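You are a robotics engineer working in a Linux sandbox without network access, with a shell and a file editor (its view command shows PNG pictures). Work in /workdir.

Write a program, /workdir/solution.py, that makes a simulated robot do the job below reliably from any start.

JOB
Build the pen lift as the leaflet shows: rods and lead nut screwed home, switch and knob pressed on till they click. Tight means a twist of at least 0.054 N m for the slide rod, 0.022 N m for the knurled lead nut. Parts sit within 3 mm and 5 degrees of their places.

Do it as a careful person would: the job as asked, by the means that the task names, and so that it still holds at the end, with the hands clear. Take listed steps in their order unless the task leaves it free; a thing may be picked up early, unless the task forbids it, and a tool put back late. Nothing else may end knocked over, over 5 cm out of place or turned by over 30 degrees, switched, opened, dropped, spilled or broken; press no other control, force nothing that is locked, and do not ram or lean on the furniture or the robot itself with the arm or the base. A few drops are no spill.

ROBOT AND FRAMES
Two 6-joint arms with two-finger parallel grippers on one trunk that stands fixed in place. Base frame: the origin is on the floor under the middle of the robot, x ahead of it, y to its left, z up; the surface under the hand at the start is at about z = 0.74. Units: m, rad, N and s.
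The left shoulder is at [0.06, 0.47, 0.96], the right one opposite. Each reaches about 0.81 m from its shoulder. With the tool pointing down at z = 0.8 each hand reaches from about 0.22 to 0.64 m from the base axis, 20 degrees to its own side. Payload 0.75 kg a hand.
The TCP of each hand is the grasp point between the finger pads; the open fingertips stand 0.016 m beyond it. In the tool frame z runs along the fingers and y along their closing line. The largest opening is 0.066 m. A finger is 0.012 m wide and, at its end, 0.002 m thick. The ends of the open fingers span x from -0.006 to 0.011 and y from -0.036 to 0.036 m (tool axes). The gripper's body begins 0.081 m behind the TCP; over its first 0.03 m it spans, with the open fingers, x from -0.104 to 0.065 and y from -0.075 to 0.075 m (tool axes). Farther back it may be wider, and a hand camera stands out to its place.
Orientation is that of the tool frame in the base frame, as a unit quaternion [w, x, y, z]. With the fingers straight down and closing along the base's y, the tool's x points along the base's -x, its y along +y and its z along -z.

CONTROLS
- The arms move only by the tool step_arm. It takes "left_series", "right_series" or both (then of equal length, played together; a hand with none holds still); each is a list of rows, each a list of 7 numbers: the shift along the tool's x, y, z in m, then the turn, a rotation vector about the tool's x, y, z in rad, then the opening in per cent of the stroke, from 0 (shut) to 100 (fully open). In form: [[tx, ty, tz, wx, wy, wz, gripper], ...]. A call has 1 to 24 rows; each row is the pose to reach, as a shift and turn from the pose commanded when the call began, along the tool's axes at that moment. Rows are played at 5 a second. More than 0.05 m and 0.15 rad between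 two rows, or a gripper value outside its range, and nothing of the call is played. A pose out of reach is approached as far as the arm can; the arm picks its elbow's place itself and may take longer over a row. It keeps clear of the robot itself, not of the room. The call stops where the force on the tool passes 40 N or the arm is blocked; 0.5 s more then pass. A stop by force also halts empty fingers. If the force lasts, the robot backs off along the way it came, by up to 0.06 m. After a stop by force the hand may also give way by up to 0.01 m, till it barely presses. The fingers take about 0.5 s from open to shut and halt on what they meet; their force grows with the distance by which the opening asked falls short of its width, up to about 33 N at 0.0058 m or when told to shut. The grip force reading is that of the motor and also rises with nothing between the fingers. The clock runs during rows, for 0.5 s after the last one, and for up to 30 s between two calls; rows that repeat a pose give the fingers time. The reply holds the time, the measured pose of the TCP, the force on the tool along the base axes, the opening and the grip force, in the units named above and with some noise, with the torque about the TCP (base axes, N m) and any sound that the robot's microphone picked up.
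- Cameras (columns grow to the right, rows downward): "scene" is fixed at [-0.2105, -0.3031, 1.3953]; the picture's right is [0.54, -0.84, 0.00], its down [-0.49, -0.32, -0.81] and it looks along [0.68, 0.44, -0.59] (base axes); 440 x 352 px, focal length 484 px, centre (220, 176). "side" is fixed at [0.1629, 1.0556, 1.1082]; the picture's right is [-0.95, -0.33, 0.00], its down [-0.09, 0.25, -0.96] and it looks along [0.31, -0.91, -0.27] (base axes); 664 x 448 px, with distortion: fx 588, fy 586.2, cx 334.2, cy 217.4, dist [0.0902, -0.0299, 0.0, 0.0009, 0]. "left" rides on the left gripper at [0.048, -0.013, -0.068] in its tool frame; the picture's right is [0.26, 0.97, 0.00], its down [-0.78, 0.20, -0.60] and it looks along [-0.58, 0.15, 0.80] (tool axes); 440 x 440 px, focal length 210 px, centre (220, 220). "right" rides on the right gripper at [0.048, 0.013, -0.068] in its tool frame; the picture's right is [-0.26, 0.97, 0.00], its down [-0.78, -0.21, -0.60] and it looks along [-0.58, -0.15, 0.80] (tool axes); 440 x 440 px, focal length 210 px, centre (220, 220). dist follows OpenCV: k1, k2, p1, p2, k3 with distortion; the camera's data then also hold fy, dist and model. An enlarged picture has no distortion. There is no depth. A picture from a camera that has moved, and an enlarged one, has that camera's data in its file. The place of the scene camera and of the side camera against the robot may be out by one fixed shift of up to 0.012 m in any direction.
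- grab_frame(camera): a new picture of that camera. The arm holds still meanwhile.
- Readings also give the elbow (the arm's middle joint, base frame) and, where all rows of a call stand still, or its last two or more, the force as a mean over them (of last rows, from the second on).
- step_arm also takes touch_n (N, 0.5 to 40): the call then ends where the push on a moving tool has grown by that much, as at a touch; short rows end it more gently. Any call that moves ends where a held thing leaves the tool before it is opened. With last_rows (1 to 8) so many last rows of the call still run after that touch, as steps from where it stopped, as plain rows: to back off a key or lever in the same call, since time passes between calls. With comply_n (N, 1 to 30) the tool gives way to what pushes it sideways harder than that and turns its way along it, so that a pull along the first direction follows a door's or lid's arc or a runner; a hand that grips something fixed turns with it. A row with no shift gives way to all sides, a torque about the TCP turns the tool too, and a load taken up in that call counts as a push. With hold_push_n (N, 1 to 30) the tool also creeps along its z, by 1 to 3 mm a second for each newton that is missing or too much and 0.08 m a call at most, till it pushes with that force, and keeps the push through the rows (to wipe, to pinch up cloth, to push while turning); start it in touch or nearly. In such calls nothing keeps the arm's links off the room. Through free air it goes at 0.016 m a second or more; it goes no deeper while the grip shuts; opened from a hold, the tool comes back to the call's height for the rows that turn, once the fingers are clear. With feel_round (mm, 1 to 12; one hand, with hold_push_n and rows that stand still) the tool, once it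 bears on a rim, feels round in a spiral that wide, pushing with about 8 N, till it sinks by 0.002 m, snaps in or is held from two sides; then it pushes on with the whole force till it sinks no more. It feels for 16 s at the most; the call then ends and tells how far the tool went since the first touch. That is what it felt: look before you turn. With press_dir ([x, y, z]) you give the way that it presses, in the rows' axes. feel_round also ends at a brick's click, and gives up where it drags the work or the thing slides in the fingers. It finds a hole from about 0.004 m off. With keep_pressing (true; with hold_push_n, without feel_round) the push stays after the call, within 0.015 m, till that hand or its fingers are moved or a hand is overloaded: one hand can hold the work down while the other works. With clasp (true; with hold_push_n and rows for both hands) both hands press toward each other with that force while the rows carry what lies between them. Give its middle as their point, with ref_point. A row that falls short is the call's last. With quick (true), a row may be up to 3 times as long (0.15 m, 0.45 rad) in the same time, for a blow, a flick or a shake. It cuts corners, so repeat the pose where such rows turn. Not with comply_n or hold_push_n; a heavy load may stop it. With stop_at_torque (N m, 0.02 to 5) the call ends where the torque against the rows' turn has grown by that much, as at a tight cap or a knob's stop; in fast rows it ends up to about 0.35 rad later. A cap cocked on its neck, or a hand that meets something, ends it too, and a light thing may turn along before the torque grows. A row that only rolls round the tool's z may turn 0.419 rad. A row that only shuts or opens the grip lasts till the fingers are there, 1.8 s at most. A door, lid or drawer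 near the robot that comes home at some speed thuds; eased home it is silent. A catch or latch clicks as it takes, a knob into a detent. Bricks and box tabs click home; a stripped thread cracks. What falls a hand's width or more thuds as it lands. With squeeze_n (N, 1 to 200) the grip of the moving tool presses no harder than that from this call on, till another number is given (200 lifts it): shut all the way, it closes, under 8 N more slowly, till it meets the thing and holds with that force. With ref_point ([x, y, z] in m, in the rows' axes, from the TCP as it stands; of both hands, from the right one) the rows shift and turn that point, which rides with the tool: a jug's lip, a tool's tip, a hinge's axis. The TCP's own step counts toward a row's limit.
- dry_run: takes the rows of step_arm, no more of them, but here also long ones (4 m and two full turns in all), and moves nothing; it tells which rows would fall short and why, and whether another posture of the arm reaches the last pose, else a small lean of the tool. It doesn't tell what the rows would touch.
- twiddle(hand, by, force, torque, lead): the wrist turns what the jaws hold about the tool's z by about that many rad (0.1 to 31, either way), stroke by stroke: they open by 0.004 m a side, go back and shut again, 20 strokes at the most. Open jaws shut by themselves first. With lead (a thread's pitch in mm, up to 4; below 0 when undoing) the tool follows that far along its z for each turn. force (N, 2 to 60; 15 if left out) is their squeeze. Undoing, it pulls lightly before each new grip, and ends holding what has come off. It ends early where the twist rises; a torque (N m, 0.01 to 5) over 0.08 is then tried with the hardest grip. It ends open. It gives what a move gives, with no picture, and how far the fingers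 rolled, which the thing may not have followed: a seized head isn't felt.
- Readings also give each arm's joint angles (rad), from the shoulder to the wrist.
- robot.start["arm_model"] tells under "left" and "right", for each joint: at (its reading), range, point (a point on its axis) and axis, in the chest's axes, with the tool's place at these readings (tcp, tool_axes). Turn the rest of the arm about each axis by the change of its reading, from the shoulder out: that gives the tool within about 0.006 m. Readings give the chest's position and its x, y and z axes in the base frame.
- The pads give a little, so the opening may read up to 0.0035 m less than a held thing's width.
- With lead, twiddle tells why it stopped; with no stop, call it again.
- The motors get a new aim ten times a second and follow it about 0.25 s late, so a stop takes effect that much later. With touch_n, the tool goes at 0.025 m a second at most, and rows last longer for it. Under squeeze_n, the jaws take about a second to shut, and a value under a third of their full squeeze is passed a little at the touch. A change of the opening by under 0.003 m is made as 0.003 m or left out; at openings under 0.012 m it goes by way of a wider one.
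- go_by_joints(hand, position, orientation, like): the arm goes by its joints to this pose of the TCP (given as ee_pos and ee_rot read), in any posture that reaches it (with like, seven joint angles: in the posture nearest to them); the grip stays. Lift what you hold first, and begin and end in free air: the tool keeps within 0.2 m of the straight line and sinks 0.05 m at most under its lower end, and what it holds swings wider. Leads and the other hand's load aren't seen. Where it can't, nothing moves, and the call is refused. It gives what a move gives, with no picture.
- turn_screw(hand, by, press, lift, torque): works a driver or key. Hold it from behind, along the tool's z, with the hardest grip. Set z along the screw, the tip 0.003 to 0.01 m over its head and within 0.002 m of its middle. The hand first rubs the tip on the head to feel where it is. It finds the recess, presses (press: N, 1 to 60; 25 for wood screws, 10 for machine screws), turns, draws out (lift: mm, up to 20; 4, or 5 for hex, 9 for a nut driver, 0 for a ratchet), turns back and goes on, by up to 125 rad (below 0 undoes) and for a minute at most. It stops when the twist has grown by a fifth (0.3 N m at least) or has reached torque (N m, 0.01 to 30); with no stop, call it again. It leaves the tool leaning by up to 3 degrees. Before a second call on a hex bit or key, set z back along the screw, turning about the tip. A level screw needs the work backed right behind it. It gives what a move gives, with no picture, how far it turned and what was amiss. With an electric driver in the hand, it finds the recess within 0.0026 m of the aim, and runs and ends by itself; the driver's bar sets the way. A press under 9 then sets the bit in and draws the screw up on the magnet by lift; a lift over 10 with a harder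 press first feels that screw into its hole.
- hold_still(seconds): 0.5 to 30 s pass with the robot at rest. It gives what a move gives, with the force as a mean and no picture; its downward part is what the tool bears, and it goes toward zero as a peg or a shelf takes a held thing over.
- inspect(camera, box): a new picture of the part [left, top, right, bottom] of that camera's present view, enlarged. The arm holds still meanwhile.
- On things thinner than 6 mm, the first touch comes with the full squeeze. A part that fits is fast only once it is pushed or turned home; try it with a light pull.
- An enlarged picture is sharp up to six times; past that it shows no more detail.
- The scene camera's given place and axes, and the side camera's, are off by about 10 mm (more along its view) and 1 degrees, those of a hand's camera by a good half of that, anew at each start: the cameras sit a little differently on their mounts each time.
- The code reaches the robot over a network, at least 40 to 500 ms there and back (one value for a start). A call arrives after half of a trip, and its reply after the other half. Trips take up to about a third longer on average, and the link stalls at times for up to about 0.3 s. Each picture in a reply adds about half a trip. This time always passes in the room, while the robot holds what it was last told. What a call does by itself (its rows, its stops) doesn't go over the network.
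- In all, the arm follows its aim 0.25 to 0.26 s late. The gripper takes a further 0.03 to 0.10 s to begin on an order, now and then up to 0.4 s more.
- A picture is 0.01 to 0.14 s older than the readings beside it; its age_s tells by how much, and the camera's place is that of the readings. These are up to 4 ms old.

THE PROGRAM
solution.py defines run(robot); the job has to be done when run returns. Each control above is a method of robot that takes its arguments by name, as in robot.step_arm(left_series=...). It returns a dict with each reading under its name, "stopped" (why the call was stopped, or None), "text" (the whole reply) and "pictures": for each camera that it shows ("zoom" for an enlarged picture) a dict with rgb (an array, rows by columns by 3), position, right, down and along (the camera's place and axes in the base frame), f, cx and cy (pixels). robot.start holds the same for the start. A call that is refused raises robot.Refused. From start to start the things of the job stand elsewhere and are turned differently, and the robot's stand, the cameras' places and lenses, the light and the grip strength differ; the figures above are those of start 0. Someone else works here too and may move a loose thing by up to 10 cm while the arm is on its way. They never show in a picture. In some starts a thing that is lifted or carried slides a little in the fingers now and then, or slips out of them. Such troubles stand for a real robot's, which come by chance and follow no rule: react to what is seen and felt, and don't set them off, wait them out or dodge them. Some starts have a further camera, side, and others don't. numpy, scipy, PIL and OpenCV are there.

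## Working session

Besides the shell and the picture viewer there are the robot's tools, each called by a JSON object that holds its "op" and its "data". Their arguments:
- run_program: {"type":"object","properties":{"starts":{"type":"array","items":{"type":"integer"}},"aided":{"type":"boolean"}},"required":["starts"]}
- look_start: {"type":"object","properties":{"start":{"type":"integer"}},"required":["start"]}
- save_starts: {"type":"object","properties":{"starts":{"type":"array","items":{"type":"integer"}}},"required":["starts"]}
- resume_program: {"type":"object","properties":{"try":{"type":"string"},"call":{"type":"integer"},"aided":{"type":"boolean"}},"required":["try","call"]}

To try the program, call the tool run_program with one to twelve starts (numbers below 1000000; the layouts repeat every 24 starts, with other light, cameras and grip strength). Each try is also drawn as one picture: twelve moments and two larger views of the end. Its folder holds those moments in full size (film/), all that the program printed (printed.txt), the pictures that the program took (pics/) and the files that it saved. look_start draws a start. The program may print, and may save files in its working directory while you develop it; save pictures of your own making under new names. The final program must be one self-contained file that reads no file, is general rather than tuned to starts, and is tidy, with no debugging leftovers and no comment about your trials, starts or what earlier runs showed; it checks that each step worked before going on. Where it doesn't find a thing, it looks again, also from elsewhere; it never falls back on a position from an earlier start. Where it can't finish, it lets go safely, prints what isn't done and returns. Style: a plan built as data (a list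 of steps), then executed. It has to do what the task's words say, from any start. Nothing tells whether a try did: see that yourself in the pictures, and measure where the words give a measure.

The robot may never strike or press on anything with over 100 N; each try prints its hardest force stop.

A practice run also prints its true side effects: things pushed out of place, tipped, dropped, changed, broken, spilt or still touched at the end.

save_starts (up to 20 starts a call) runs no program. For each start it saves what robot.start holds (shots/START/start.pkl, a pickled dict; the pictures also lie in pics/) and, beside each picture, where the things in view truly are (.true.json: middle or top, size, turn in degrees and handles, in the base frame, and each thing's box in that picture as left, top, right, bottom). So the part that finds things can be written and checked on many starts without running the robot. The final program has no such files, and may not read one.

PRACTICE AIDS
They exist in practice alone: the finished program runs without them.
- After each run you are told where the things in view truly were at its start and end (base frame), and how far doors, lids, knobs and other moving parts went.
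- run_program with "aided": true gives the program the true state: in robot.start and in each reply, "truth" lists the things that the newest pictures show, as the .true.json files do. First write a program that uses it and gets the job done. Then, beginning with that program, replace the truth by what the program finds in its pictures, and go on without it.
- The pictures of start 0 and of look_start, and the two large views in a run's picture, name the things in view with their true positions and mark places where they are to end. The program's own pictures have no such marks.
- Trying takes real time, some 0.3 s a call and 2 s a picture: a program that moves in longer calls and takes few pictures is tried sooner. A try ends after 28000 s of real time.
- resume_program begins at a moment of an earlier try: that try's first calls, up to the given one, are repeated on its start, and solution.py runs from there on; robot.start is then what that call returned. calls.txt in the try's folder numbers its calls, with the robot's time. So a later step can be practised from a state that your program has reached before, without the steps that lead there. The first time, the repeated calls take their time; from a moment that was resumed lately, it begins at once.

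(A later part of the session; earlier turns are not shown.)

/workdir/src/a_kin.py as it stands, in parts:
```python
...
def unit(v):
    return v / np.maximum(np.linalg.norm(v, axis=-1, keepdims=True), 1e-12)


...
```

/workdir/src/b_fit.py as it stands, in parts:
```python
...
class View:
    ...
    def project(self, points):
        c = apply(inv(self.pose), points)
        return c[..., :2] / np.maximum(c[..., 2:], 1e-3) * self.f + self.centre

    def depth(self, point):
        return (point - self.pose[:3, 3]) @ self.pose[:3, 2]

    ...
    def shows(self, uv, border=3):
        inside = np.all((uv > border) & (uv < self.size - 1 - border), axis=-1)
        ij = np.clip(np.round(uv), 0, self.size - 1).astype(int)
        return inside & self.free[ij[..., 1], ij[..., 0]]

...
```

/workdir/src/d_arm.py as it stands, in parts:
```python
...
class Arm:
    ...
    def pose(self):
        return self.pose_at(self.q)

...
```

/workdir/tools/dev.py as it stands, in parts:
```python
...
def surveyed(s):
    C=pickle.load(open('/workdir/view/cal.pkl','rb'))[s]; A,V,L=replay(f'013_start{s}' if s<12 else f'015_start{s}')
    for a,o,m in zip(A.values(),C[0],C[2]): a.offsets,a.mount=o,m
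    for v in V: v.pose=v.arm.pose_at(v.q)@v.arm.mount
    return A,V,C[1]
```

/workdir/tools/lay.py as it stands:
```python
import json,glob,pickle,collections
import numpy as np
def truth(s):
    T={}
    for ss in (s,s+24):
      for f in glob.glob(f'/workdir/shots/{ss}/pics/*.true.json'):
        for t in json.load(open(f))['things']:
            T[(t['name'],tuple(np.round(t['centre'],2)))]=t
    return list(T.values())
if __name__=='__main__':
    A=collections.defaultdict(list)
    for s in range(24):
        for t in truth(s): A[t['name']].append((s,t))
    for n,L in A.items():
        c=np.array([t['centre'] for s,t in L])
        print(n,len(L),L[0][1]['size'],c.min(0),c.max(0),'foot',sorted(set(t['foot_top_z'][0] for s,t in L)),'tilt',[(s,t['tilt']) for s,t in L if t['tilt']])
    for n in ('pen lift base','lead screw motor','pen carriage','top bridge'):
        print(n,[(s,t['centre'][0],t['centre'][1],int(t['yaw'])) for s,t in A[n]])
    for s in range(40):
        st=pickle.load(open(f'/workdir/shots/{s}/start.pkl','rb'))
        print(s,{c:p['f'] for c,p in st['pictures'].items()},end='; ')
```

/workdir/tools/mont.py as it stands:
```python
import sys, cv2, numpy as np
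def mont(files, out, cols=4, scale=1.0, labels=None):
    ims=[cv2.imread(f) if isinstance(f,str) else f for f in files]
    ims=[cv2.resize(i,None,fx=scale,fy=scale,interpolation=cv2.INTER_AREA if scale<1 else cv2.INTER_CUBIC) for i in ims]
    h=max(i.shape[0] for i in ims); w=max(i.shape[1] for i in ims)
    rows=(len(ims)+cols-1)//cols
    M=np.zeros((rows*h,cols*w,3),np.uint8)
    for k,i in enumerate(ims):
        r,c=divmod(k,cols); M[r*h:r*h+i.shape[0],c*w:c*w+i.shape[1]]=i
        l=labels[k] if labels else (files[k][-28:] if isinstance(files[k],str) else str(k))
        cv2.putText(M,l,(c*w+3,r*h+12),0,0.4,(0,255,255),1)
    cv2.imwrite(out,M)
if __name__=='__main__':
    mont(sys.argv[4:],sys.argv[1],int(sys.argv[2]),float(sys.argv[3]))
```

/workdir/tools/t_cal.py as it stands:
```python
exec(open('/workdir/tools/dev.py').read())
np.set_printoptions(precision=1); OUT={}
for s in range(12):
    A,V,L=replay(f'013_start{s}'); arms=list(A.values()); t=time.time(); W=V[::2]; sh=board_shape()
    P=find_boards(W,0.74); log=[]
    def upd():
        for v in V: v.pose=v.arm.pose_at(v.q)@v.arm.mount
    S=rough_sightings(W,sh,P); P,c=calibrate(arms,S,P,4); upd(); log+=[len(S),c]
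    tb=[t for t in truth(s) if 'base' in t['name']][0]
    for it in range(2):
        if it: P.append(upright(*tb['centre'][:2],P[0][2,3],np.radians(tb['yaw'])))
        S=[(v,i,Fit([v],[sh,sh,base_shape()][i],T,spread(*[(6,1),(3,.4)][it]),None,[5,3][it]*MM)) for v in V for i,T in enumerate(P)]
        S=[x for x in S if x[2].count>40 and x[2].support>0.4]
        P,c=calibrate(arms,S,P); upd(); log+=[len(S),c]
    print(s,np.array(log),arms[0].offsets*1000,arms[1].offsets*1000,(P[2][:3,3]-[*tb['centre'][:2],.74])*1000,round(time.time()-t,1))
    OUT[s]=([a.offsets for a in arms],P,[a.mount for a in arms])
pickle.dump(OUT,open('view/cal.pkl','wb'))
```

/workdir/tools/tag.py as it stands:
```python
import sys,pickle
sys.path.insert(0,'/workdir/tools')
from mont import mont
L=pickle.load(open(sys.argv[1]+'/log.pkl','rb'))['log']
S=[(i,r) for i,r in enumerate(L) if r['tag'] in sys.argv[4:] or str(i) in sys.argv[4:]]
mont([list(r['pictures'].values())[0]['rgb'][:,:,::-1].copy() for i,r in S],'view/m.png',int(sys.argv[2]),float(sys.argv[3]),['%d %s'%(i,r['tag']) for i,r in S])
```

{"op": "run_program", "data": {"starts": [12,13,14,15,16,17,18,19,20,21,22,23], "aided": true}}

```text
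start 12: the program ran to its end; ended at 74 s after 56 calls; force stops 0; side effects: none; picture: runs/015_start12/film.png
truly, at the start (base frame, m): pen lift base middle [0.425, 0.288, 0.755], turned -80.0 degrees; lead screw motor middle [0.527, 0.678, 0.817], turned -156.0 degrees; pen carriage middle [0.337, 0.492, 0.759], turned -90.0 degrees; stop sleeve middle [0.593, 0.566, 0.757], turned 52.0 degrees; linear bearing middle [0.293, -0.04, 0.763], turned -115.0 degrees; rubber bumper middle [0.339, -0.136, 0.745], turned -109.0 degrees; stop sleeve middle [0.408, 0.525, 0.766], turned -90.0 degrees; linear bearing middle [0.535, -0.063, 0.749], turned 90.0 degrees; rubber bumper middle [0.42, 0.05, 0.754], turned -90.0 degrees; top bridge middle [0.494, 0.116, 0.76], turned 47.0 degrees; red-sealed bearing middle [0.42, -0.006, 0.758], turned -90.0 degrees; plotter pen middle [0.412, 0.438, 0.803], turned -90.0 degrees; copper pen weight middle [0.583, -0.108, 0.747], turned 32.0 degrees; slide rod middle [0.476, 0.505, 0.81], turned -90.0 degrees; slide rod middle [0.476, 0.44, 0.81], turned -90.0 degrees; knurled lead nut middle [0.283, -0.084, 0.753], turned 97.0 degrees
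truly, at the end (base frame, m): pen lift base middle [0.425, 0.288, 0.755], turned -80.0 degrees; lead screw motor middle [0.527, 0.678, 0.817], turned -156.0 degrees; pen carriage middle [0.337, 0.492, 0.759], turned -90.0 degrees; stop sleeve middle [0.593, 0.566, 0.757], turned 52.0 degrees; linear bearing middle [0.293, -0.04, 0.763], turned -115.0 degrees; rubber bumper middle [0.339, -0.136, 0.745], turned -109.0 degrees; stop sleeve middle [0.408, 0.525, 0.766], turned -90.0 degrees; linear bearing middle [0.535, -0.063, 0.749], turned 90.0 degrees; rubber bumper middle [0.42, 0.05, 0.754], turned -90.0 degrees; top bridge middle [0.494, 0.116, 0.76], turned 47.0 degrees; red-sealed bearing middle [0.42, -0.006, 0.758], turned -90.0 degrees; plotter pen middle [0.412, 0.438, 0.803], turned -90.0 degrees; copper pen weight middle [0.583, -0.108, 0.747], turned 32.0 degrees; slide rod middle [0.476, 0.505, 0.81], turned -90.0 degrees; slide rod middle [0.476, 0.44, 0.81], turned -90.0 degrees; knurled lead nut middle [0.283, -0.084, 0.753], turned 97.0 degrees

start 13: the program ran to its end; ended at 73 s after 56 calls; force stops 0; side effects: none; picture: runs/015_start13/film.png
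truly, at the start (base frame, m): pen lift base middle [0.44, 0.171, 0.755], turned -90.0 degrees; lead screw motor middle [0.538, 0.321, 0.817], turned -111.0 degrees; pen carriage middle [0.323, 0.394, 0.759], turned -85.0 degrees; stop sleeve middle [0.334, 0.266, 0.757], turned -18.0 degrees; linear bearing middle [0.558, 0.068, 0.754], turned 147.0 degrees; rubber bumper middle [0.295, -0.108, 0.754], turned 109.0 degrees; stop sleeve middle [0.39, 0.432, 0.766], turned -85.0 degrees; linear bearing middle [0.422, 0.06, 0.754], turned -108.0 degrees; rubber bumper middle [0.42, -0.05, 0.754], turned -90.0 degrees; top bridge middle [0.337, 0.027, 0.759], turned -74.0 degrees; red-sealed bearing middle [0.42, -0.106, 0.758], turned -90.0 degrees; plotter pen middle [0.401, 0.346, 0.803], turned -85.0 degrees; copper pen weight middle [0.609, -0.105, 0.747], turned -94.0 degrees; slide rod middle [0.46, 0.417, 0.81], turned -85.0 degrees; slide rod middle [0.465, 0.353, 0.81], turned -85.0 degrees; knurled lead nut middle [0.543, 0.221, 0.748], turned -139.0 degrees
truly, at the end (base frame, m): pen lift base middle [0.44, 0.171, 0.755], turned -90.0 degrees; lead screw motor middle [0.538, 0.321, 0.817], turned -111.0 degrees; pen carriage middle [0.323, 0.394, 0.759], turned -85.0 degrees; stop sleeve middle [0.334, 0.266, 0.757], turned -18.0 degrees; linear bearing middle [0.558, 0.068, 0.754], turned 147.0 degrees; rubber bumper middle [0.295, -0.108, 0.754], turned 109.0 degrees; stop sleeve middle [0.39, 0.432, 0.766], turned -85.0 degrees; linear bearing middle [0.422, 0.06, 0.754], turned -108.0 degrees; rubber bumper middle [0.42, -0.05, 0.754], turned -90.0 degrees; top bridge middle [0.337, 0.027, 0.759], turned -74.0 degrees; red-sealed bearing middle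 [0.42, -0.106, 0.758], turned -90.0 degrees; plotter pen middle [0.401, 0.346, 0.803], turned -85.0 degrees; copper pen weight middle [0.609, -0.105, 0.747], turned -94.0 degrees; slide rod middle [0.46, 0.417, 0.81], turned -85.0 degrees; slide rod middle [0.465, 0.353, 0.81], turned -85.0 degrees; knurled lead nut middle [0.543, 0.221, 0.748], turned -139.0 degrees

start 14: the program ran to its end; ended at 89 s after 56 calls; force stops 0; side effects: none; picture: runs/015_start14/film.png
truly, at the start (base frame, m): pen lift base middle [0.419, 0.072, 0.755], turned -97.0 degrees; lead screw motor middle [0.493, 0.455, 0.817], turned 41.0 degrees; pen carriage middle [0.34, 0.326, 0.759], turned -87.0 degrees; stop sleeve middle [0.481, 0.334, 0.766], turned -13.0 degrees; linear bearing middle [0.531, -0.039, 0.754], turned -71.0 degrees; rubber bumper middle [0.481, -0.245, 0.754], turned 73.0 degrees; stop sleeve middle [0.415, 0.324, 0.766], turned -90.0 degrees; linear bearing middle [0.569, -0.284, 0.754], turned 41.0 degrees; rubber bumper middle [0.41, -0.153, 0.754], turned -88.0 degrees; top bridge middle [0.322, -0.223, 0.76], turned 66.0 degrees; red-sealed bearing middle [0.412, -0.209, 0.758], turned -88.0 degrees; plotter pen middle [0.418, 0.237, 0.803], turned -90.0 degrees; copper pen weight middle [0.432, -0.053, 0.753], turned 107.0 degrees; slide rod middle [0.483, 0.304, 0.81], turned -90.0 degrees; slide rod middle [0.482, 0.239, 0.81], turned -90.0 degrees; knurled lead nut middle [0.447, -0.332, 0.748], turned -174.0 degrees
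truly, at the end (base frame, m): pen lift base middle [0.419, 0.072, 0.755], turned -97.0 degrees; lead screw motor middle [0.493, 0.455, 0.817], turned 41.0 degrees; pen carriage middle [0.34, 0.326, 0.759], turned -87.0 degrees; stop sleeve middle [0.481, 0.334, 0.766], turned -13.0 degrees; linear bearing middle [0.531, -0.039, 0.754], turned -71.0 degrees; rubber bumper middle [0.481, -0.245, 0.754], turned 73.0 degrees; stop sleeve middle [0.415, 0.324, 0.766], turned -90.0 degrees; linear bearing middle [0.569, -0.284, 0.754], turned 41.0 degrees; rubber bumper middle [0.41, -0.153, 0.754], turned -88.0 degrees; top bridge middle [0.322, -0.223, 0.76], turned 66.0 degrees; red-sealed bearing middle [0.412, -0.209, 0.758], turned -88.0 degrees; plotter pen middle [0.418, 0.237, 0.803], turned -90.0 degrees; copper pen weight middle [0.432, -0.053, 0.753], turned 107.0 degrees; slide rod middle [0.483, 0.304, 0.81], turned -90.0 degrees; slide rod middle [0.482, 0.239, 0.81], turned -90.0 degrees; knurled lead nut middle [0.447, -0.332, 0.748], turned -174.0 degrees

start 15: the program ran to its end; ended at 71 s after 56 calls; force stops 0; side effects: none; picture: runs/015_start15/film.png
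truly, at the start (base frame, m): pen lift base middle [0.467, 0.213, 0.755], turned -85.0 degrees; lead screw motor middle [0.471, 0.619, 0.817], turned -135.0 degrees; pen carriage middle [0.402, 0.441, 0.759], turned -90.0 degrees; stop sleeve middle [0.59, 0.315, 0.757], turned -123.0 degrees; linear bearing middle [0.311, 0.179, 0.754], turned 26.0 degrees; rubber bumper middle [0.566, 0.03, 0.751], turned -15.0 degrees; stop sleeve middle [0.473, 0.474, 0.766], turned -90.0 degrees; linear bearing middle [0.611, 0.262, 0.754], turned -68.0 degrees; rubber bumper middle [0.471, 0.0, 0.754], turned -90.0 degrees; top bridge middle [0.417, 0.007, 0.76], turned 17.0 degrees; red-sealed bearing middle [0.47, -0.056, 0.758], turned -90.0 degrees; plotter pen middle [0.476, 0.387, 0.803], turned -90.0 degrees; copper pen weight middle [0.461, -0.164, 0.747], turned 16.0 degrees; slide rod middle [0.541, 0.453, 0.81], turned -90.0 degrees; slide rod middle [0.54, 0.388, 0.81], turned -90.0 degrees; knurled lead nut middle [0.598, 0.156, 0.748], turned 157.0 degrees
truly, at the end (base frame, m): pen lift base middle [0.467, 0.213, 0.755], turned -85.0 degrees; lead screw motor middle [0.471, 0.619, 0.817], turned -135.0 degrees; pen carriage middle [0.402, 0.441, 0.759], turned -90.0 degrees; stop sleeve middle [0.59, 0.315, 0.757], turned -123.0 degrees; linear bearing middle [0.311, 0.179, 0.754], turned 26.0 degrees; rubber bumper middle [0.566, 0.03, 0.751], turned -15.0 degrees; stop sleeve middle [0.473, 0.474, 0.766], turned -90.0 degrees; linear bearing middle [0.611, 0.262, 0.754], turned -68.0 degrees; rubber bumper middle [0.471, 0.0, 0.754], turned -90.0 degrees; top bridge middle [0.417, 0.007, 0.76], turned 17.0 degrees; red-sealed bearing middle [0.47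, -0.056, 0.758], turned -90.0 degrees; plotter pen middle [0.476, 0.387, 0.803], turned -90.0 degrees; copper pen weight middle [0.461, -0.164, 0.747], turned 16.0 degrees; slide rod middle [0.541, 0.453, 0.81], turned -90.0 degrees; slide rod middle [0.54, 0.388, 0.81], turned -90.0 degrees; knurled lead nut middle [0.598, 0.156, 0.748], turned 157.0 degrees

start 16: the program ran to its end; ended at 71 s after 56 calls; force stops 0; side effects: none; picture: runs/015_start16/film.png
truly, at the start (base frame, m): pen lift base middle [0.476, 0.131, 0.755], turned -98.0 degrees; lead screw motor middle [0.593, 0.327, 0.817], turned -2.0 degrees; pen carriage middle [0.387, 0.342, 0.759], turned -90.0 degrees; stop sleeve middle [0.593, 0.518, 0.757], turned -4.0 degrees; linear bearing middle [0.596, 0.165, 0.754], turned -20.0 degrees; rubber bumper middle [0.466, -0.316, 0.745], turned -33.0 degrees; stop sleeve middle [0.458, 0.375, 0.766], turned -90.0 degrees; linear bearing middle [0.501, -0.191, 0.763], turned -142.0 degrees; rubber bumper middle [0.47, -0.1, 0.754], turned -90.0 degrees; top bridge middle [0.595, -0.19, 0.751], turned 123.0 degrees; red-sealed bearing middle [0.47, -0.156, 0.758], turned -90.0 degrees; plotter pen middle [0.462, 0.288, 0.803], turned -90.0 degrees; copper pen weight middle [0.444, -0.023, 0.756], turned -131.0 degrees; slide rod middle [0.526, 0.355, 0.81], turned -90.0 degrees; slide rod middle [0.526, 0.29, 0.81], turned -90.0 degrees; knurled lead nut middle [0.608, -0.319, 0.748], turned -78.0 degrees
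truly, at the end (base frame, m): pen lift base middle [0.476, 0.131, 0.755], turned -98.0 degrees; lead screw motor middle [0.593, 0.327, 0.817], turned -2.0 degrees; pen carriage middle [0.387, 0.342, 0.759], turned -90.0 degrees; stop sleeve middle [0.593, 0.518, 0.757], turned -4.0 degrees; linear bearing middle [0.596, 0.165, 0.754], turned -20.0 degrees; rubber bumper middle [0.466, -0.316, 0.745], turned -33.0 degrees; stop sleeve middle [0.458, 0.375, 0.766], turned -90.0 degrees; linear bearing middle [0.501, -0.191, 0.763], turned -142.0 degrees; rubber bumper middle [0.47, -0.1, 0.754], turned -90.0 degrees; top bridge middle [0.595, -0.19, 0.751], turned 123.0 degrees; red-sealed bearing middle [0.47, -0.156, 0.758], turned -90.0 degrees; plotter pen middle [0.462, 0.288, 0.803], turned -90.0 degrees; copper pen weight middle [0.444, -0.023, 0.756], turned -131.0 degrees; slide rod middle [0.526, 0.355, 0.81], turned -90.0 degrees; slide rod middle [0.526, 0.29, 0.81], turned -90.0 degrees; knurled lead nut middle [0.608, -0.319, 0.748], turned -78.0 degrees

start 17: the program ran to its end; ended at 71 s after 56 calls; force stops 0; side effects: none; picture: runs/015_start17/film.png
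truly, at the start (base frame, m): pen lift base middle [0.476, 0.131, 0.755], turned -90.0 degrees; lead screw motor middle [0.49, 0.446, 0.826], turned 2.0 degrees; pen carriage middle [0.369, 0.337, 0.759], turned -92.0 degrees; stop sleeve middle [0.453, 0.5, 0.757], turned -69.0 degrees; linear bearing middle [0.527, -0.157, 0.763], turned 113.0 degrees; rubber bumper middle [0.572, 0.071, 0.745], turned -9.0 degrees; stop sleeve middle [0.441, 0.368, 0.766], turned -92.0 degrees; linear bearing middle [0.629, -0.038, 0.754], turned -72.0 degrees; rubber bumper middle [0.47, -0.1, 0.754], turned -90.0 degrees; top bridge middle [0.428, -0.058, 0.761], turned -17.0 degrees; red-sealed bearing middle [0.47, -0.156, 0.758], turned -90.0 degrees; plotter pen middle [0.442, 0.281, 0.803], turned -92.0 degrees; copper pen weight middle [0.588, -0.168, 0.747], turned -40.0 degrees; slide rod middle [0.508, 0.346, 0.81], turned -92.0 degrees; slide rod middle [0.506, 0.281, 0.81], turned -92.0 degrees; knurled lead nut middle [0.393, -0.301, 0.748], turned 54.0 degrees
truly, at the end (base frame, m): pen lift base middle [0.476, 0.131, 0.755], turned -90.0 degrees; lead screw motor middle [0.49, 0.446, 0.826], turned 2.0 degrees; pen carriage middle [0.369, 0.337, 0.759], turned -92.0 degrees; stop sleeve middle [0.453, 0.5, 0.757], turned -69.0 degrees; linear bearing middle [0.527, -0.157, 0.763], turned 113.0 degrees; rubber bumper middle [0.572, 0.071, 0.745], turned -9.0 degrees; stop sleeve middle [0.441, 0.368, 0.766], turned -92.0 degrees; linear bearing middle [0.629, -0.038, 0.754], turned -72.0 degrees; rubber bumper middle [0.47, -0.1, 0.754], turned -90.0 degrees; top bridge middle [0.428, -0.058, 0.761], turned -17.0 degrees; red-sealed bearing middle [0.47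, -0.156, 0.758], turned -90.0 degrees; plotter pen middle [0.442, 0.281, 0.803], turned -92.0 degrees; copper pen weight middle [0.588, -0.168, 0.747], turned -40.0 degrees; slide rod middle [0.508, 0.346, 0.81], turned -92.0 degrees; slide rod middle [0.506, 0.281, 0.81], turned -92.0 degrees; knurled lead nut middle [0.393, -0.301, 0.748], turned 54.0 degrees

start 18: the program ran to its end; ended at 71 s after 56 calls; force stops 0; side effects: none; picture: runs/015_start18/film.png
truly, at the start (base frame, m): pen lift base middle [0.457, 0.184, 0.755], turned -76.0 degrees; lead screw motor middle [0.4, 0.519, 0.826], turned -6.0 degrees; pen carriage middle [0.324, 0.403, 0.759], turned -92.0 degrees; stop sleeve middle [0.597, 0.442, 0.757], turned -80.0 degrees; linear bearing middle [0.572, -0.166, 0.754], turned 156.0 degrees; rubber bumper middle [0.517, -0.014, 0.75], turned 36.0 degrees; stop sleeve middle [0.396, 0.434, 0.766], turned -92.0 degrees; linear bearing middle [0.301, -0.153, 0.763], turned 171.0 degrees; rubber bumper middle [0.42, -0.05, 0.754], turned -90.0 degrees; top bridge middle [0.37, -0.011, 0.759], turned -120.0 degrees; red-sealed bearing middle [0.42, -0.106, 0.758], turned -90.0 degrees; plotter pen middle [0.397, 0.346, 0.803], turned -92.0 degrees; copper pen weight middle [0.449, 0.051, 0.752], turned 79.0 degrees; slide rod middle [0.463, 0.411, 0.81], turned -92.0 degrees; slide rod middle [0.461, 0.346, 0.81], turned -92.0 degrees; knurled lead nut middle [0.508, 0.03, 0.757], turned -29.0 degrees
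truly, at the end (base frame, m): pen lift base middle [0.457, 0.184, 0.755], turned -76.0 degrees; lead screw motor middle [0.4, 0.519, 0.826], turned -6.0 degrees; pen carriage middle [0.324, 0.403, 0.759], turned -92.0 degrees; stop sleeve middle [0.597, 0.442, 0.757], turned -80.0 degrees; linear bearing middle [0.572, -0.166, 0.754], turned 156.0 degrees; rubber bumper middle [0.517, -0.014, 0.75], turned 36.0 degrees; stop sleeve middle [0.396, 0.434, 0.766], turned -92.0 degrees; linear bearing middle [0.301, -0.153, 0.763], turned 171.0 degrees; rubber bumper middle [0.42, -0.05, 0.754], turned -90.0 degrees; top bridge middle [0.37, -0.011, 0.759], turned -120.0 degrees; red-sealed bearing middle [0.42, -0.106, 0.758], turned -90.0 degrees; plotter pen middle [0.397, 0.346, 0.803], turned -92.0 degrees; copper pen weight middle [0.449, 0.051, 0.752], turned 79.0 degrees; slide rod middle [0.463, 0.411, 0.81], turned -92.0 degrees; slide rod middle [0.461, 0.346, 0.81], turned -92.0 degrees; knurled lead nut middle [0.508, 0.03, 0.757], turned -29.0 degrees

start 19: the program ran to its end; ended at 75 s after 56 calls; force stops 0; side effects: none; picture: runs/015_start19/film.png
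truly, at the start (base frame, m): pen lift base middle [0.436, 0.169, 0.755], turned -90.0 degrees; lead screw motor middle [0.335, 0.579, 0.817], turned 60.0 degrees; pen carriage middle [0.316, 0.343, 0.759], turned -92.0 degrees; stop sleeve middle [0.566, 0.247, 0.757], turned -104.0 degrees; linear bearing middle [0.47, -0.094, 0.763], turned 170.0 degrees; rubber bumper middle [0.544, 0.079, 0.745], turned 88.0 degrees; stop sleeve middle [0.408, 0.425, 0.766], turned -90.0 degrees; linear bearing middle [0.547, -0.031, 0.754], turned -134.0 degrees; rubber bumper middle [0.42, -0.05, 0.754], turned -91.0 degrees; top bridge middle [0.385, 0.0, 0.755], turned 88.0 degrees; red-sealed bearing middle [0.42, -0.106, 0.758], turned -90.0 degrees; plotter pen middle [0.412, 0.338, 0.803], turned -90.0 degrees; copper pen weight middle [0.496, 0.021, 0.756], turned -56.0 degrees; slide rod middle [0.476, 0.405, 0.81], turned -90.0 degrees; slide rod middle [0.476, 0.34, 0.81], turned -90.0 degrees; knurled lead nut middle [0.273, -0.048, 0.751], turned -96.0 degrees
truly, at the end (base frame, m): pen lift base middle [0.436, 0.169, 0.755], turned -90.0 degrees; lead screw motor middle [0.335, 0.579, 0.817], turned 60.0 degrees; pen carriage middle [0.316, 0.343, 0.759], turned -92.0 degrees; stop sleeve middle [0.566, 0.247, 0.757], turned -104.0 degrees; linear bearing middle [0.47, -0.094, 0.763], turned 170.0 degrees; rubber bumper middle [0.544, 0.079, 0.745], turned 88.0 degrees; stop sleeve middle [0.408, 0.425, 0.766], turned -90.0 degrees; linear bearing middle [0.547, -0.031, 0.754], turned -134.0 degrees; rubber bumper middle [0.42, -0.05, 0.754], turned -91.0 degrees; top bridge middle [0.385, 0.0, 0.755], turned 88.0 degrees; red-sealed bearing middle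 [0.42, -0.106, 0.758], turned -90.0 degrees; plotter pen middle [0.412, 0.338, 0.803], turned -90.0 degrees; copper pen weight middle [0.496, 0.021, 0.756], turned -56.0 degrees; slide rod middle [0.476, 0.405, 0.81], turned -90.0 degrees; slide rod middle [0.476, 0.34, 0.81], turned -90.0 degrees; knurled lead nut middle [0.273, -0.048, 0.751], turned -96.0 degrees

start 20: the program ran to its end; ended at 74 s after 56 calls; force stops 0; side effects: none; picture: runs/015_start20/film.png
truly, at the start (base frame, m): pen lift base middle [0.478, 0.245, 0.755], turned -93.0 degrees; lead screw motor middle [0.525, 0.558, 0.826], turned 77.0 degrees; pen carriage middle [0.41, 0.599, 0.756], turned -99.0 degrees; stop sleeve middle [0.49, 0.51, 0.766], turned 104.0 degrees; linear bearing middle [0.578, -0.062, 0.754], turned -180.0 degrees; rubber bumper middle [0.593, 0.064, 0.745], turned 47.0 degrees; stop sleeve middle [0.458, 0.475, 0.766], turned -90.0 degrees; linear bearing middle [0.527, -0.207, 0.754], turned 71.0 degrees; rubber bumper middle [0.47, 0.0, 0.754], turned -90.0 degrees; top bridge middle [0.404, 0.073, 0.759], turned -144.0 degrees; red-sealed bearing middle [0.47, -0.056, 0.758], turned -90.0 degrees; plotter pen middle [0.462, 0.388, 0.803], turned -90.0 degrees; copper pen weight middle [0.587, 0.186, 0.747], turned -13.0 degrees; slide rod middle [0.526, 0.455, 0.81], turned -90.0 degrees; slide rod middle [0.526, 0.39, 0.81], turned -90.0 degrees; knurled lead nut middle [0.59, 0.121, 0.748], turned 28.0 degrees
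truly, at the end (base frame, m): pen lift base middle [0.478, 0.245, 0.755], turned -93.0 degrees; lead screw motor middle [0.525, 0.558, 0.826], turned 77.0 degrees; pen carriage middle [0.41, 0.599, 0.756], turned -99.0 degrees; stop sleeve middle [0.49, 0.51, 0.766], turned 104.0 degrees; linear bearing middle [0.578, -0.062, 0.754], turned -180.0 degrees; rubber bumper middle [0.593, 0.064, 0.745], turned 47.0 degrees; stop sleeve middle [0.458, 0.475, 0.766], turned -90.0 degrees; linear bearing middle [0.527, -0.207, 0.754], turned 71.0 degrees; rubber bumper middle [0.47, 0.0, 0.754], turned -90.0 degrees; top bridge middle [0.404, 0.073, 0.759], turned -144.0 degrees; red-sealed bearing middle [0.47, -0.056, 0.758], turned -90.0 degrees; plotter pen middle [0.462, 0.388, 0.803], turned -90.0 degrees; copper pen weight middle [0.587, 0.186, 0.747], turned -13.0 degrees; slide rod middle [0.526, 0.455, 0.81], turned -90.0 degrees; slide rod middle [0.526, 0.39, 0.81], turned -90.0 degrees; knurled lead nut middle [0.59, 0.121, 0.748], turned 28.0 degrees

start 21: the program ran to its end; ended at 81 s after 56 calls; force stops 0; side effects: none; picture: runs/015_start21/film.png
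truly, at the start (base frame, m): pen lift base middle [0.47, 0.018, 0.755], turned -80.0 degrees; lead screw motor middle [0.586, 0.03, 0.817], turned 19.0 degrees; pen carriage middle [0.359, 0.243, 0.759], turned -92.0 degrees; stop sleeve middle [0.703, 0.298, 0.757], turned -103.0 degrees; linear bearing middle [0.593, 0.143, 0.754], turned 103.0 degrees; rubber bumper middle [0.603, -0.119, 0.745], turned -29.0 degrees; stop sleeve middle [0.431, 0.273, 0.766], turned -92.0 degrees; linear bearing middle [0.7, -0.273, 0.754], turned -163.0 degrees; rubber bumper middle [0.47, -0.2, 0.754], turned -90.0 degrees; top bridge middle [0.42, -0.37, 0.752], turned -85.0 degrees; red-sealed bearing middle [0.47, -0.256, 0.758], turned -90.0 degrees; plotter pen middle [0.431, 0.186, 0.803], turned -92.0 degrees; copper pen weight middle [0.585, -0.228, 0.747], turned -108.0 degrees; slide rod middle [0.498, 0.251, 0.81], turned -92.0 degrees; slide rod middle [0.495, 0.186, 0.81], turned -92.0 degrees; knurled lead nut middle [0.614, -0.376, 0.748], turned 129.0 degrees
truly, at the end (base frame, m): pen lift base middle [0.47, 0.018, 0.755], turned -80.0 degrees; lead screw motor middle [0.586, 0.03, 0.817], turned 19.0 degrees; pen carriage middle [0.359, 0.243, 0.759], turned -92.0 degrees; stop sleeve middle [0.703, 0.298, 0.757], turned -103.0 degrees; linear bearing middle [0.593, 0.143, 0.754], turned 103.0 degrees; rubber bumper middle [0.603, -0.119, 0.745], turned -29.0 degrees; stop sleeve middle [0.431, 0.273, 0.766], turned -92.0 degrees; linear bearing middle [0.7, -0.273, 0.754], turned -163.0 degrees; rubber bumper middle [0.47, -0.2, 0.754], turned -90.0 degrees; top bridge middle [0.42, -0.37, 0.752], turned -85.0 degrees; red-sealed bearing middle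 [0.47, -0.256, 0.758], turned -90.0 degrees; plotter pen middle [0.431, 0.186, 0.803], turned -92.0 degrees; copper pen weight middle [0.585, -0.228, 0.747], turned -108.0 degrees; slide rod middle [0.498, 0.251, 0.81], turned -92.0 degrees; slide rod middle [0.495, 0.186, 0.81], turned -92.0 degrees; knurled lead nut middle [0.614, -0.376, 0.748], turned 129.0 degrees

start 22: the program ran to its end; ended at 77 s after 56 calls; force stops 0; side effects: none; picture: runs/015_start22/film.png
truly, at the start (base frame, m): pen lift base middle [0.428, 0.173, 0.755], turned -84.0 degrees; lead screw motor middle [0.527, 0.573, 0.817], turned -85.0 degrees; pen carriage middle [0.331, 0.384, 0.759], turned -92.0 degrees; stop sleeve middle [0.366, 0.618, 0.757], turned 50.0 degrees; linear bearing middle [0.297, -0.025, 0.763], turned -25.0 degrees; rubber bumper middle [0.412, 0.052, 0.751], turned -174.0 degrees; stop sleeve middle [0.402, 0.414, 0.766], turned -92.0 degrees; linear bearing middle [0.377, 0.007, 0.763], turned 158.0 degrees; rubber bumper middle [0.419, -0.044, 0.754], turned -93.0 degrees; top bridge middle [0.331, -0.162, 0.756], turned 58.0 degrees; red-sealed bearing middle [0.416, -0.1, 0.758], turned -93.0 degrees; plotter pen middle [0.403, 0.327, 0.803], turned -92.0 degrees; copper pen weight middle [0.418, -0.214, 0.747], turned -104.0 degrees; slide rod middle [0.47, 0.391, 0.81], turned -92.0 degrees; slide rod middle [0.467, 0.326, 0.81], turned -92.0 degrees; knurled lead nut middle [0.477, -0.185, 0.753], turned 96.0 degrees
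truly, at the end (base frame, m): pen lift base middle [0.428, 0.173, 0.755], turned -84.0 degrees; lead screw motor middle [0.527, 0.573, 0.817], turned -85.0 degrees; pen carriage middle [0.331, 0.384, 0.759], turned -92.0 degrees; stop sleeve middle [0.366, 0.618, 0.757], turned 50.0 degrees; linear bearing middle [0.297, -0.025, 0.763], turned -25.0 degrees; rubber bumper middle [0.412, 0.052, 0.751], turned -174.0 degrees; stop sleeve middle [0.402, 0.414, 0.766], turned -92.0 degrees; linear bearing middle [0.377, 0.007, 0.763], turned 158.0 degrees; rubber bumper middle [0.419, -0.044, 0.754], turned -93.0 degrees; top bridge middle [0.331, -0.162, 0.756], turned 58.0 degrees; red-sealed bearing middle [0.416, -0.1, 0.758], turned -93.0 degrees; plotter pen middle [0.403, 0.327, 0.803], turned -92.0 degrees; copper pen weight middle [0.418, -0.214, 0.747], turned -104.0 degrees; slide rod middle [0.47, 0.391, 0.81], turned -92.0 degrees; slide rod middle [0.467, 0.326, 0.81], turned -92.0 degrees; knurled lead nut middle [0.477, -0.185, 0.753], turned 96.0 degrees

start 23: the program ran to its end; ended at 69 s after 56 calls; force stops 0; side effects: none; picture: runs/015_start23/film.png
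truly, at the start (base frame, m): pen lift base middle [0.462, 0.27, 0.755], turned -100.0 degrees; lead screw motor middle [0.599, 0.626, 0.817], turned -80.0 degrees; pen carriage middle [0.351, 0.523, 0.759], turned 90.0 degrees; stop sleeve middle [0.524, 0.419, 0.766], turned -31.0 degrees; linear bearing middle [0.486, -0.108, 0.754], turned -18.0 degrees; rubber bumper middle [0.591, 0.418, 0.745], turned 114.0 degrees; stop sleeve middle [0.437, 0.538, 0.766], turned -89.0 degrees; linear bearing middle [0.505, 0.109, 0.763], turned -35.0 degrees; rubber bumper middle [0.47, 0.05, 0.754], turned -90.0 degrees; top bridge middle [0.38, -0.137, 0.751], turned 100.0 degrees; red-sealed bearing middle [0.47, -0.006, 0.758], turned -90.0 degrees; plotter pen middle [0.442, 0.451, 0.803], turned -89.0 degrees; copper pen weight middle [0.548, 0.125, 0.756], turned 122.0 degrees; slide rod middle [0.505, 0.519, 0.81], turned -89.0 degrees; slide rod middle [0.506, 0.454, 0.81], turned -89.0 degrees; knurled lead nut middle [0.269, 0.232, 0.748], turned 163.0 degrees
truly, at the end (base frame, m): pen lift base middle [0.462, 0.27, 0.755], turned -100.0 degrees; lead screw motor middle [0.599, 0.626, 0.817], turned -80.0 degrees; pen carriage middle [0.351, 0.523, 0.759], turned 90.0 degrees; stop sleeve middle [0.524, 0.419, 0.766], turned -31.0 degrees; linear bearing middle [0.486, -0.108, 0.754], turned -18.0 degrees; rubber bumper middle [0.591, 0.418, 0.745], turned 114.0 degrees; stop sleeve middle [0.437, 0.538, 0.766], turned -89.0 degrees; linear bearing middle [0.505, 0.109, 0.763], turned -35.0 degrees; rubber bumper middle [0.47, 0.05, 0.754], turned -90.0 degrees; top bridge middle [0.38, -0.137, 0.751], turned 100.0 degrees; red-sealed bearing middle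 [0.47, -0.006, 0.758], turned -90.0 degrees; plotter pen middle [0.442, 0.451, 0.803], turned -89.0 degrees; copper pen weight middle [0.548, 0.125, 0.756], turned 122.0 degrees; slide rod middle [0.505, 0.519, 0.81], turned -89.0 degrees; slide rod middle [0.506, 0.454, 0.81], turned -89.0 degrees; knurled lead nut middle [0.269, 0.232, 0.748], turned 163.0 degrees
```

```bash
cd /workdir && sed -i 's/for s in range(12)/for s in range(24)/' tools/t_cal.py && python3 tools/t_cal.py | tail -12 | cut -c1-200; rm -f view/m.png; python3 tools/tag.py runs/006_start0 5 0.8 'zoom switch' 'zoom knob' 'zoom plotter' 'zoom rod'; df -h . | tail -1
```

```text
0 [22.   0.6 36.   0.7 52.   0.7] [ 13.9   0.6   2.6 -47.1 -10.2  -6.9] [-7.8  2.6 -0.2 22.  -1.7 19. ] [ 0.9  2.  -1.4] 1.7
1 [17.   0.4 29.   0.8 46.   0.9] [ 14.8  -2.1   6.4 -28.7  -6.5  40. ] [-1.1  8.  -3.6 -6.4 24.  -9.8] [-1.3 -0.8 -1.3] 2.0
2 [20.   0.4 36.   0.9 55.   0.9] [ 12.7  -4.5   5.2 -27.5   1.5  30.5] [  6.   -4.6   4.4 -19.6  10.9 -26.2] [-0.7 -1.7  0.5] 1.8
3 [20.   0.6 33.   0.8 48.   0.9] [ 11.   -5.4   5.4 -12.3 -19.4  -2. ] [-20.   -8.5   8.6  24.7  22.9   4.3] [ 0.5 -3.1  0.7] 2.0
4 [19.   0.7 36.   1.  45.   1. ] [ 38.3   5.1 -11.1 -91.8 -48.1  36. ] [-11.2  -6.1   0.4  14.2 -11.5 -57. ] [ 4.1 -1.   1.2] 1.7
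5 [20.   0.7 33.   0.6 51.   0.9] [  8.4   0.    6.7 -50.6  14.7   3.1] [  7.4   1.5   0.8   9.5 -26.1 -82.4] [-1.2  3.9 -1.5] 2.2
6 [19.   0.8 30.   0.8 48.   1. ] [-23.2  -1.6  -7.   68.1   5.8  34. ] [  1.4   4.5  -9.1 -18.5  22.3  28.5] [ 0.4 -1.5  0.7] 1.9
7 [20.   0.4 36.   0.8 53.   0.8] [ -8.9  -5.3  -0.8  10.2   4.7 -29.6] [  0.3  -7.    0.7   9.3 -17.8  57.6] [2.4 2.5 2. ] 1.7
8 [23.   0.6 37.   0.7 49.   0.8] [ -0.9   0.6  -5.8 -20.3 -29.4  48.1] [-12.   -1.3  -6.3  47.1 -48.9  39.3] [3.1 3.7 0.8] 2.5
9 [19.   0.5 31.   0.9 44.   0.9] [ 22.7  -2.1  -0.  -64.3 -29.9  18.8] [  6.1  -0.6  -4.6 -10.1 -24.6 -15.3] [4.8 2.3 0.9] 1.8
10 [21.   0.5 35.   0.8 50.   0.9] [ 14.1  -4.1   7.2 -53.6  -2.7  46.8] [ -6.5  -0.3  -3.4  29.5  -3.  -17.8] [1.4 3.7 0.1] 2.7
11 [19.   0.8 33.   0.8 49.   0.8] [ -7.6  -3.   -4.7  18.4  21.6 -38.4] [ 22.3   4.7  -8.6 -62.5   9.1  91.4] [-0.3 -0.8  1.2] 2.0
/dev/vda        252G  2.6G   79G   4% /Traceback (most recent call last):
  File "/workdir/tools/t_cal.py", line 4, in <module>
    A,V,L=replay(f'013_start{s}'); arms=list(A.values()); t=time.time(); W=V[::2]; sh=board_shape()
          ~~~~~~^^^^^^^^^^^^^^^^^
  File "<string>", line 41, in replay
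  File "<string>", line 27, in calls
IndexError: list index out of range
```

View /workdir/view/m.png

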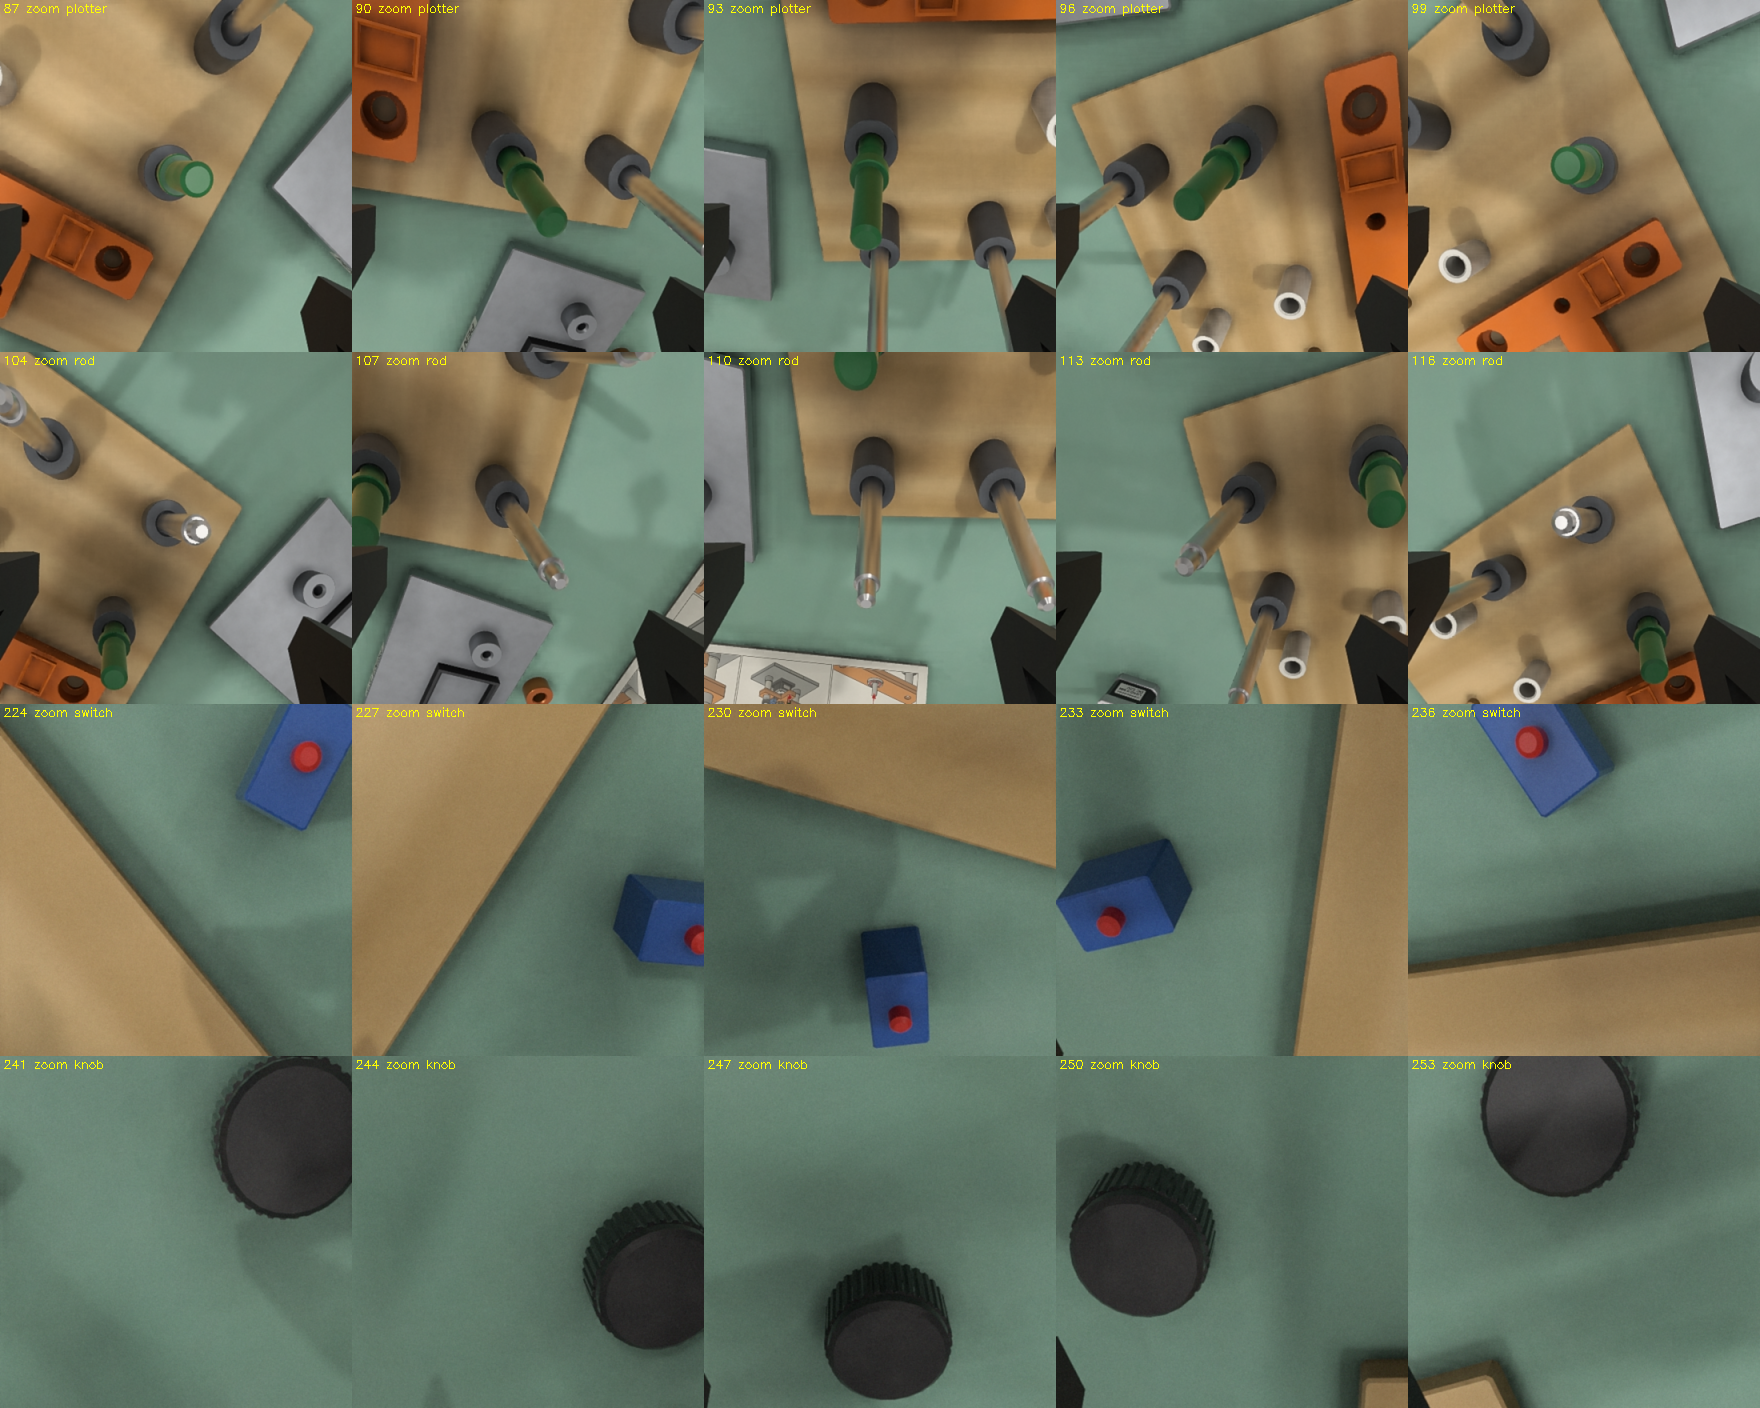

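```bash
cd /workdir && sed -i "s/replay(f'013_start{s}')/replay(f'013_start{s}' if s<12 else f'015_start{s}')/" tools/t_cal.py && python3 tools/t_cal.py | tail -12 | cut -c1-200; cat > tools/t_map.py <<'E'
exec(open('/workdir/tools/dev.py').read())
ims=[];S=list(map(int,sys.argv[2:]))
for s in S:
    A,V,P=surveyed(s)
    y,x=np.meshgrid(np.arange(0.78,-0.48,-0.0014),np.arange(0.8,0.2,-0.0014)); pts=np.stack([x,y,0*x+P[0][2,3]+0.015],-1)
    best=np.zeros(x.shape); im=np.zeros((*x.shape,3),np.uint8)
    for v in V:
        uv=v.project(pts); d=pts-v.pose[:3,3]; w=v.shows(uv)*(-unit(d)[...,2])**4*np.sqrt(v.f)*(v.depth(pts)>0)
        c=cv2.remap(v.rgb,uv.astype(np.float32),None,cv2.INTER_LINEAR); m=w>best; im[m]=c[m][:,::-1]; best[m]=w[m]
    ims.append(im)
mont(ims,'view/m.png',int(sys.argv[1]),1.0,[str(s) for s in S])
E
rm -f view/m.png; python3 tools/t_map.py 2 1 2 3 4 5 6 7 8
```

```text
12 [18.   0.8 28.   1.  45.   1.1] [  8.3   5.9  -7.3 -64.4  26.6  14.2] [ 12.8  -1.3   2.1   0.2 -40.8 -45.3] [-2.2  4.5 -0.4] 1.5
13 [17.   0.5 33.   1.2 47.   1.3] [ -9.7   3.6 -11.3 -14.8   9.9   2.2] [ -5.   -4.7 -10.8  59.5 -40.6 -34.7] [4.9 2.8 1.6] 1.6
14 [20.   1.  32.   0.9 49.   0.9] [ 23.6   1.2  -0.4 -71.2   7.7   4.1] [ 17.3   4.8  -4.1 -38.5  -1.5  45.8] [-0.3  1.7 -0.4] 1.8
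15 [23.   0.5 36.   0.7 54.   0.8] [  9.2  -4.5   5.5 -30.5  -7.5  -8.2] [ 16.4   9.8 -13.2 -43.6   1.6  15.7] [ 1.7  1.2 -0.2] 1.8
16 [21.   0.5 35.   0.7 50.   0.9] [ -1.7  -1.7  -1.   -6.3  10.1 -66.5] [ 20.2   4.4  -7.8 -50.8  -4.4  17.3] [0.1 1.4 0.3] 1.7
17 [21.   0.5 35.   0.5 50.   0.7] [ -8.6  -0.4   2.   18.8  10.5 -96.8] [ 29.7   5.5  -1.9 -75.7  -3.4  56.6] [-1.  -0.4 -1.5] 1.7
18 [17.   0.7 30.   0.8 46.   1. ] [ 23.   -2.3   3.2 -50.8 -35.9  36.8] [-35.8  -5.7  -1.1  82.2   7.7 -51.1] [ 4.7 -1.1  0.1] 1.7
19 [19.   0.4 32.   0.7 47.   0.8] [ 14.6  -2.6   3.8 -22.3  -9.4 -32.1] [ 10.4   0.2   5.4 -43.9  13.2 -28.2] [-0.7 -2.4 -1. ] 1.8
20 [21.   0.5 36.   0.7 53.   0.7] [ 11.1  -3.4   6.7 -29.8 -30.7  18.7] [ -0.7   3.1  -4.1   0.2  -0.5 -31.7] [ 4.   1.3 -0.8] 1.7
21 [19.   0.5 32.   0.9 51.   0.9] [ 21.9  -2.1   8.6 -63.1  -7.1  40.3] [-5.6  2.  -3.7 11.5 29.5 20.2] [-1.6  1.5 -0.4] 1.6
22 [18.   0.5 31.   0.9 47.   1. ] [ 20.6   6.2  -0.4 -83.4  11.3  14.8] [ 14.5   5.9  -4.2 -12.1 -30.5  -6.7] [ 0.8  4.4 -1.8] 1.6
23 [20.   0.9 33.   1.1 50.   1.1] [ 30.1   4.1  -1.6 -82.5 -14.1  22.1] [  7.8   2.    0.6 -24.9  -8.7 -26.5] [ 1.   0.4 -0.8] 1.7
```

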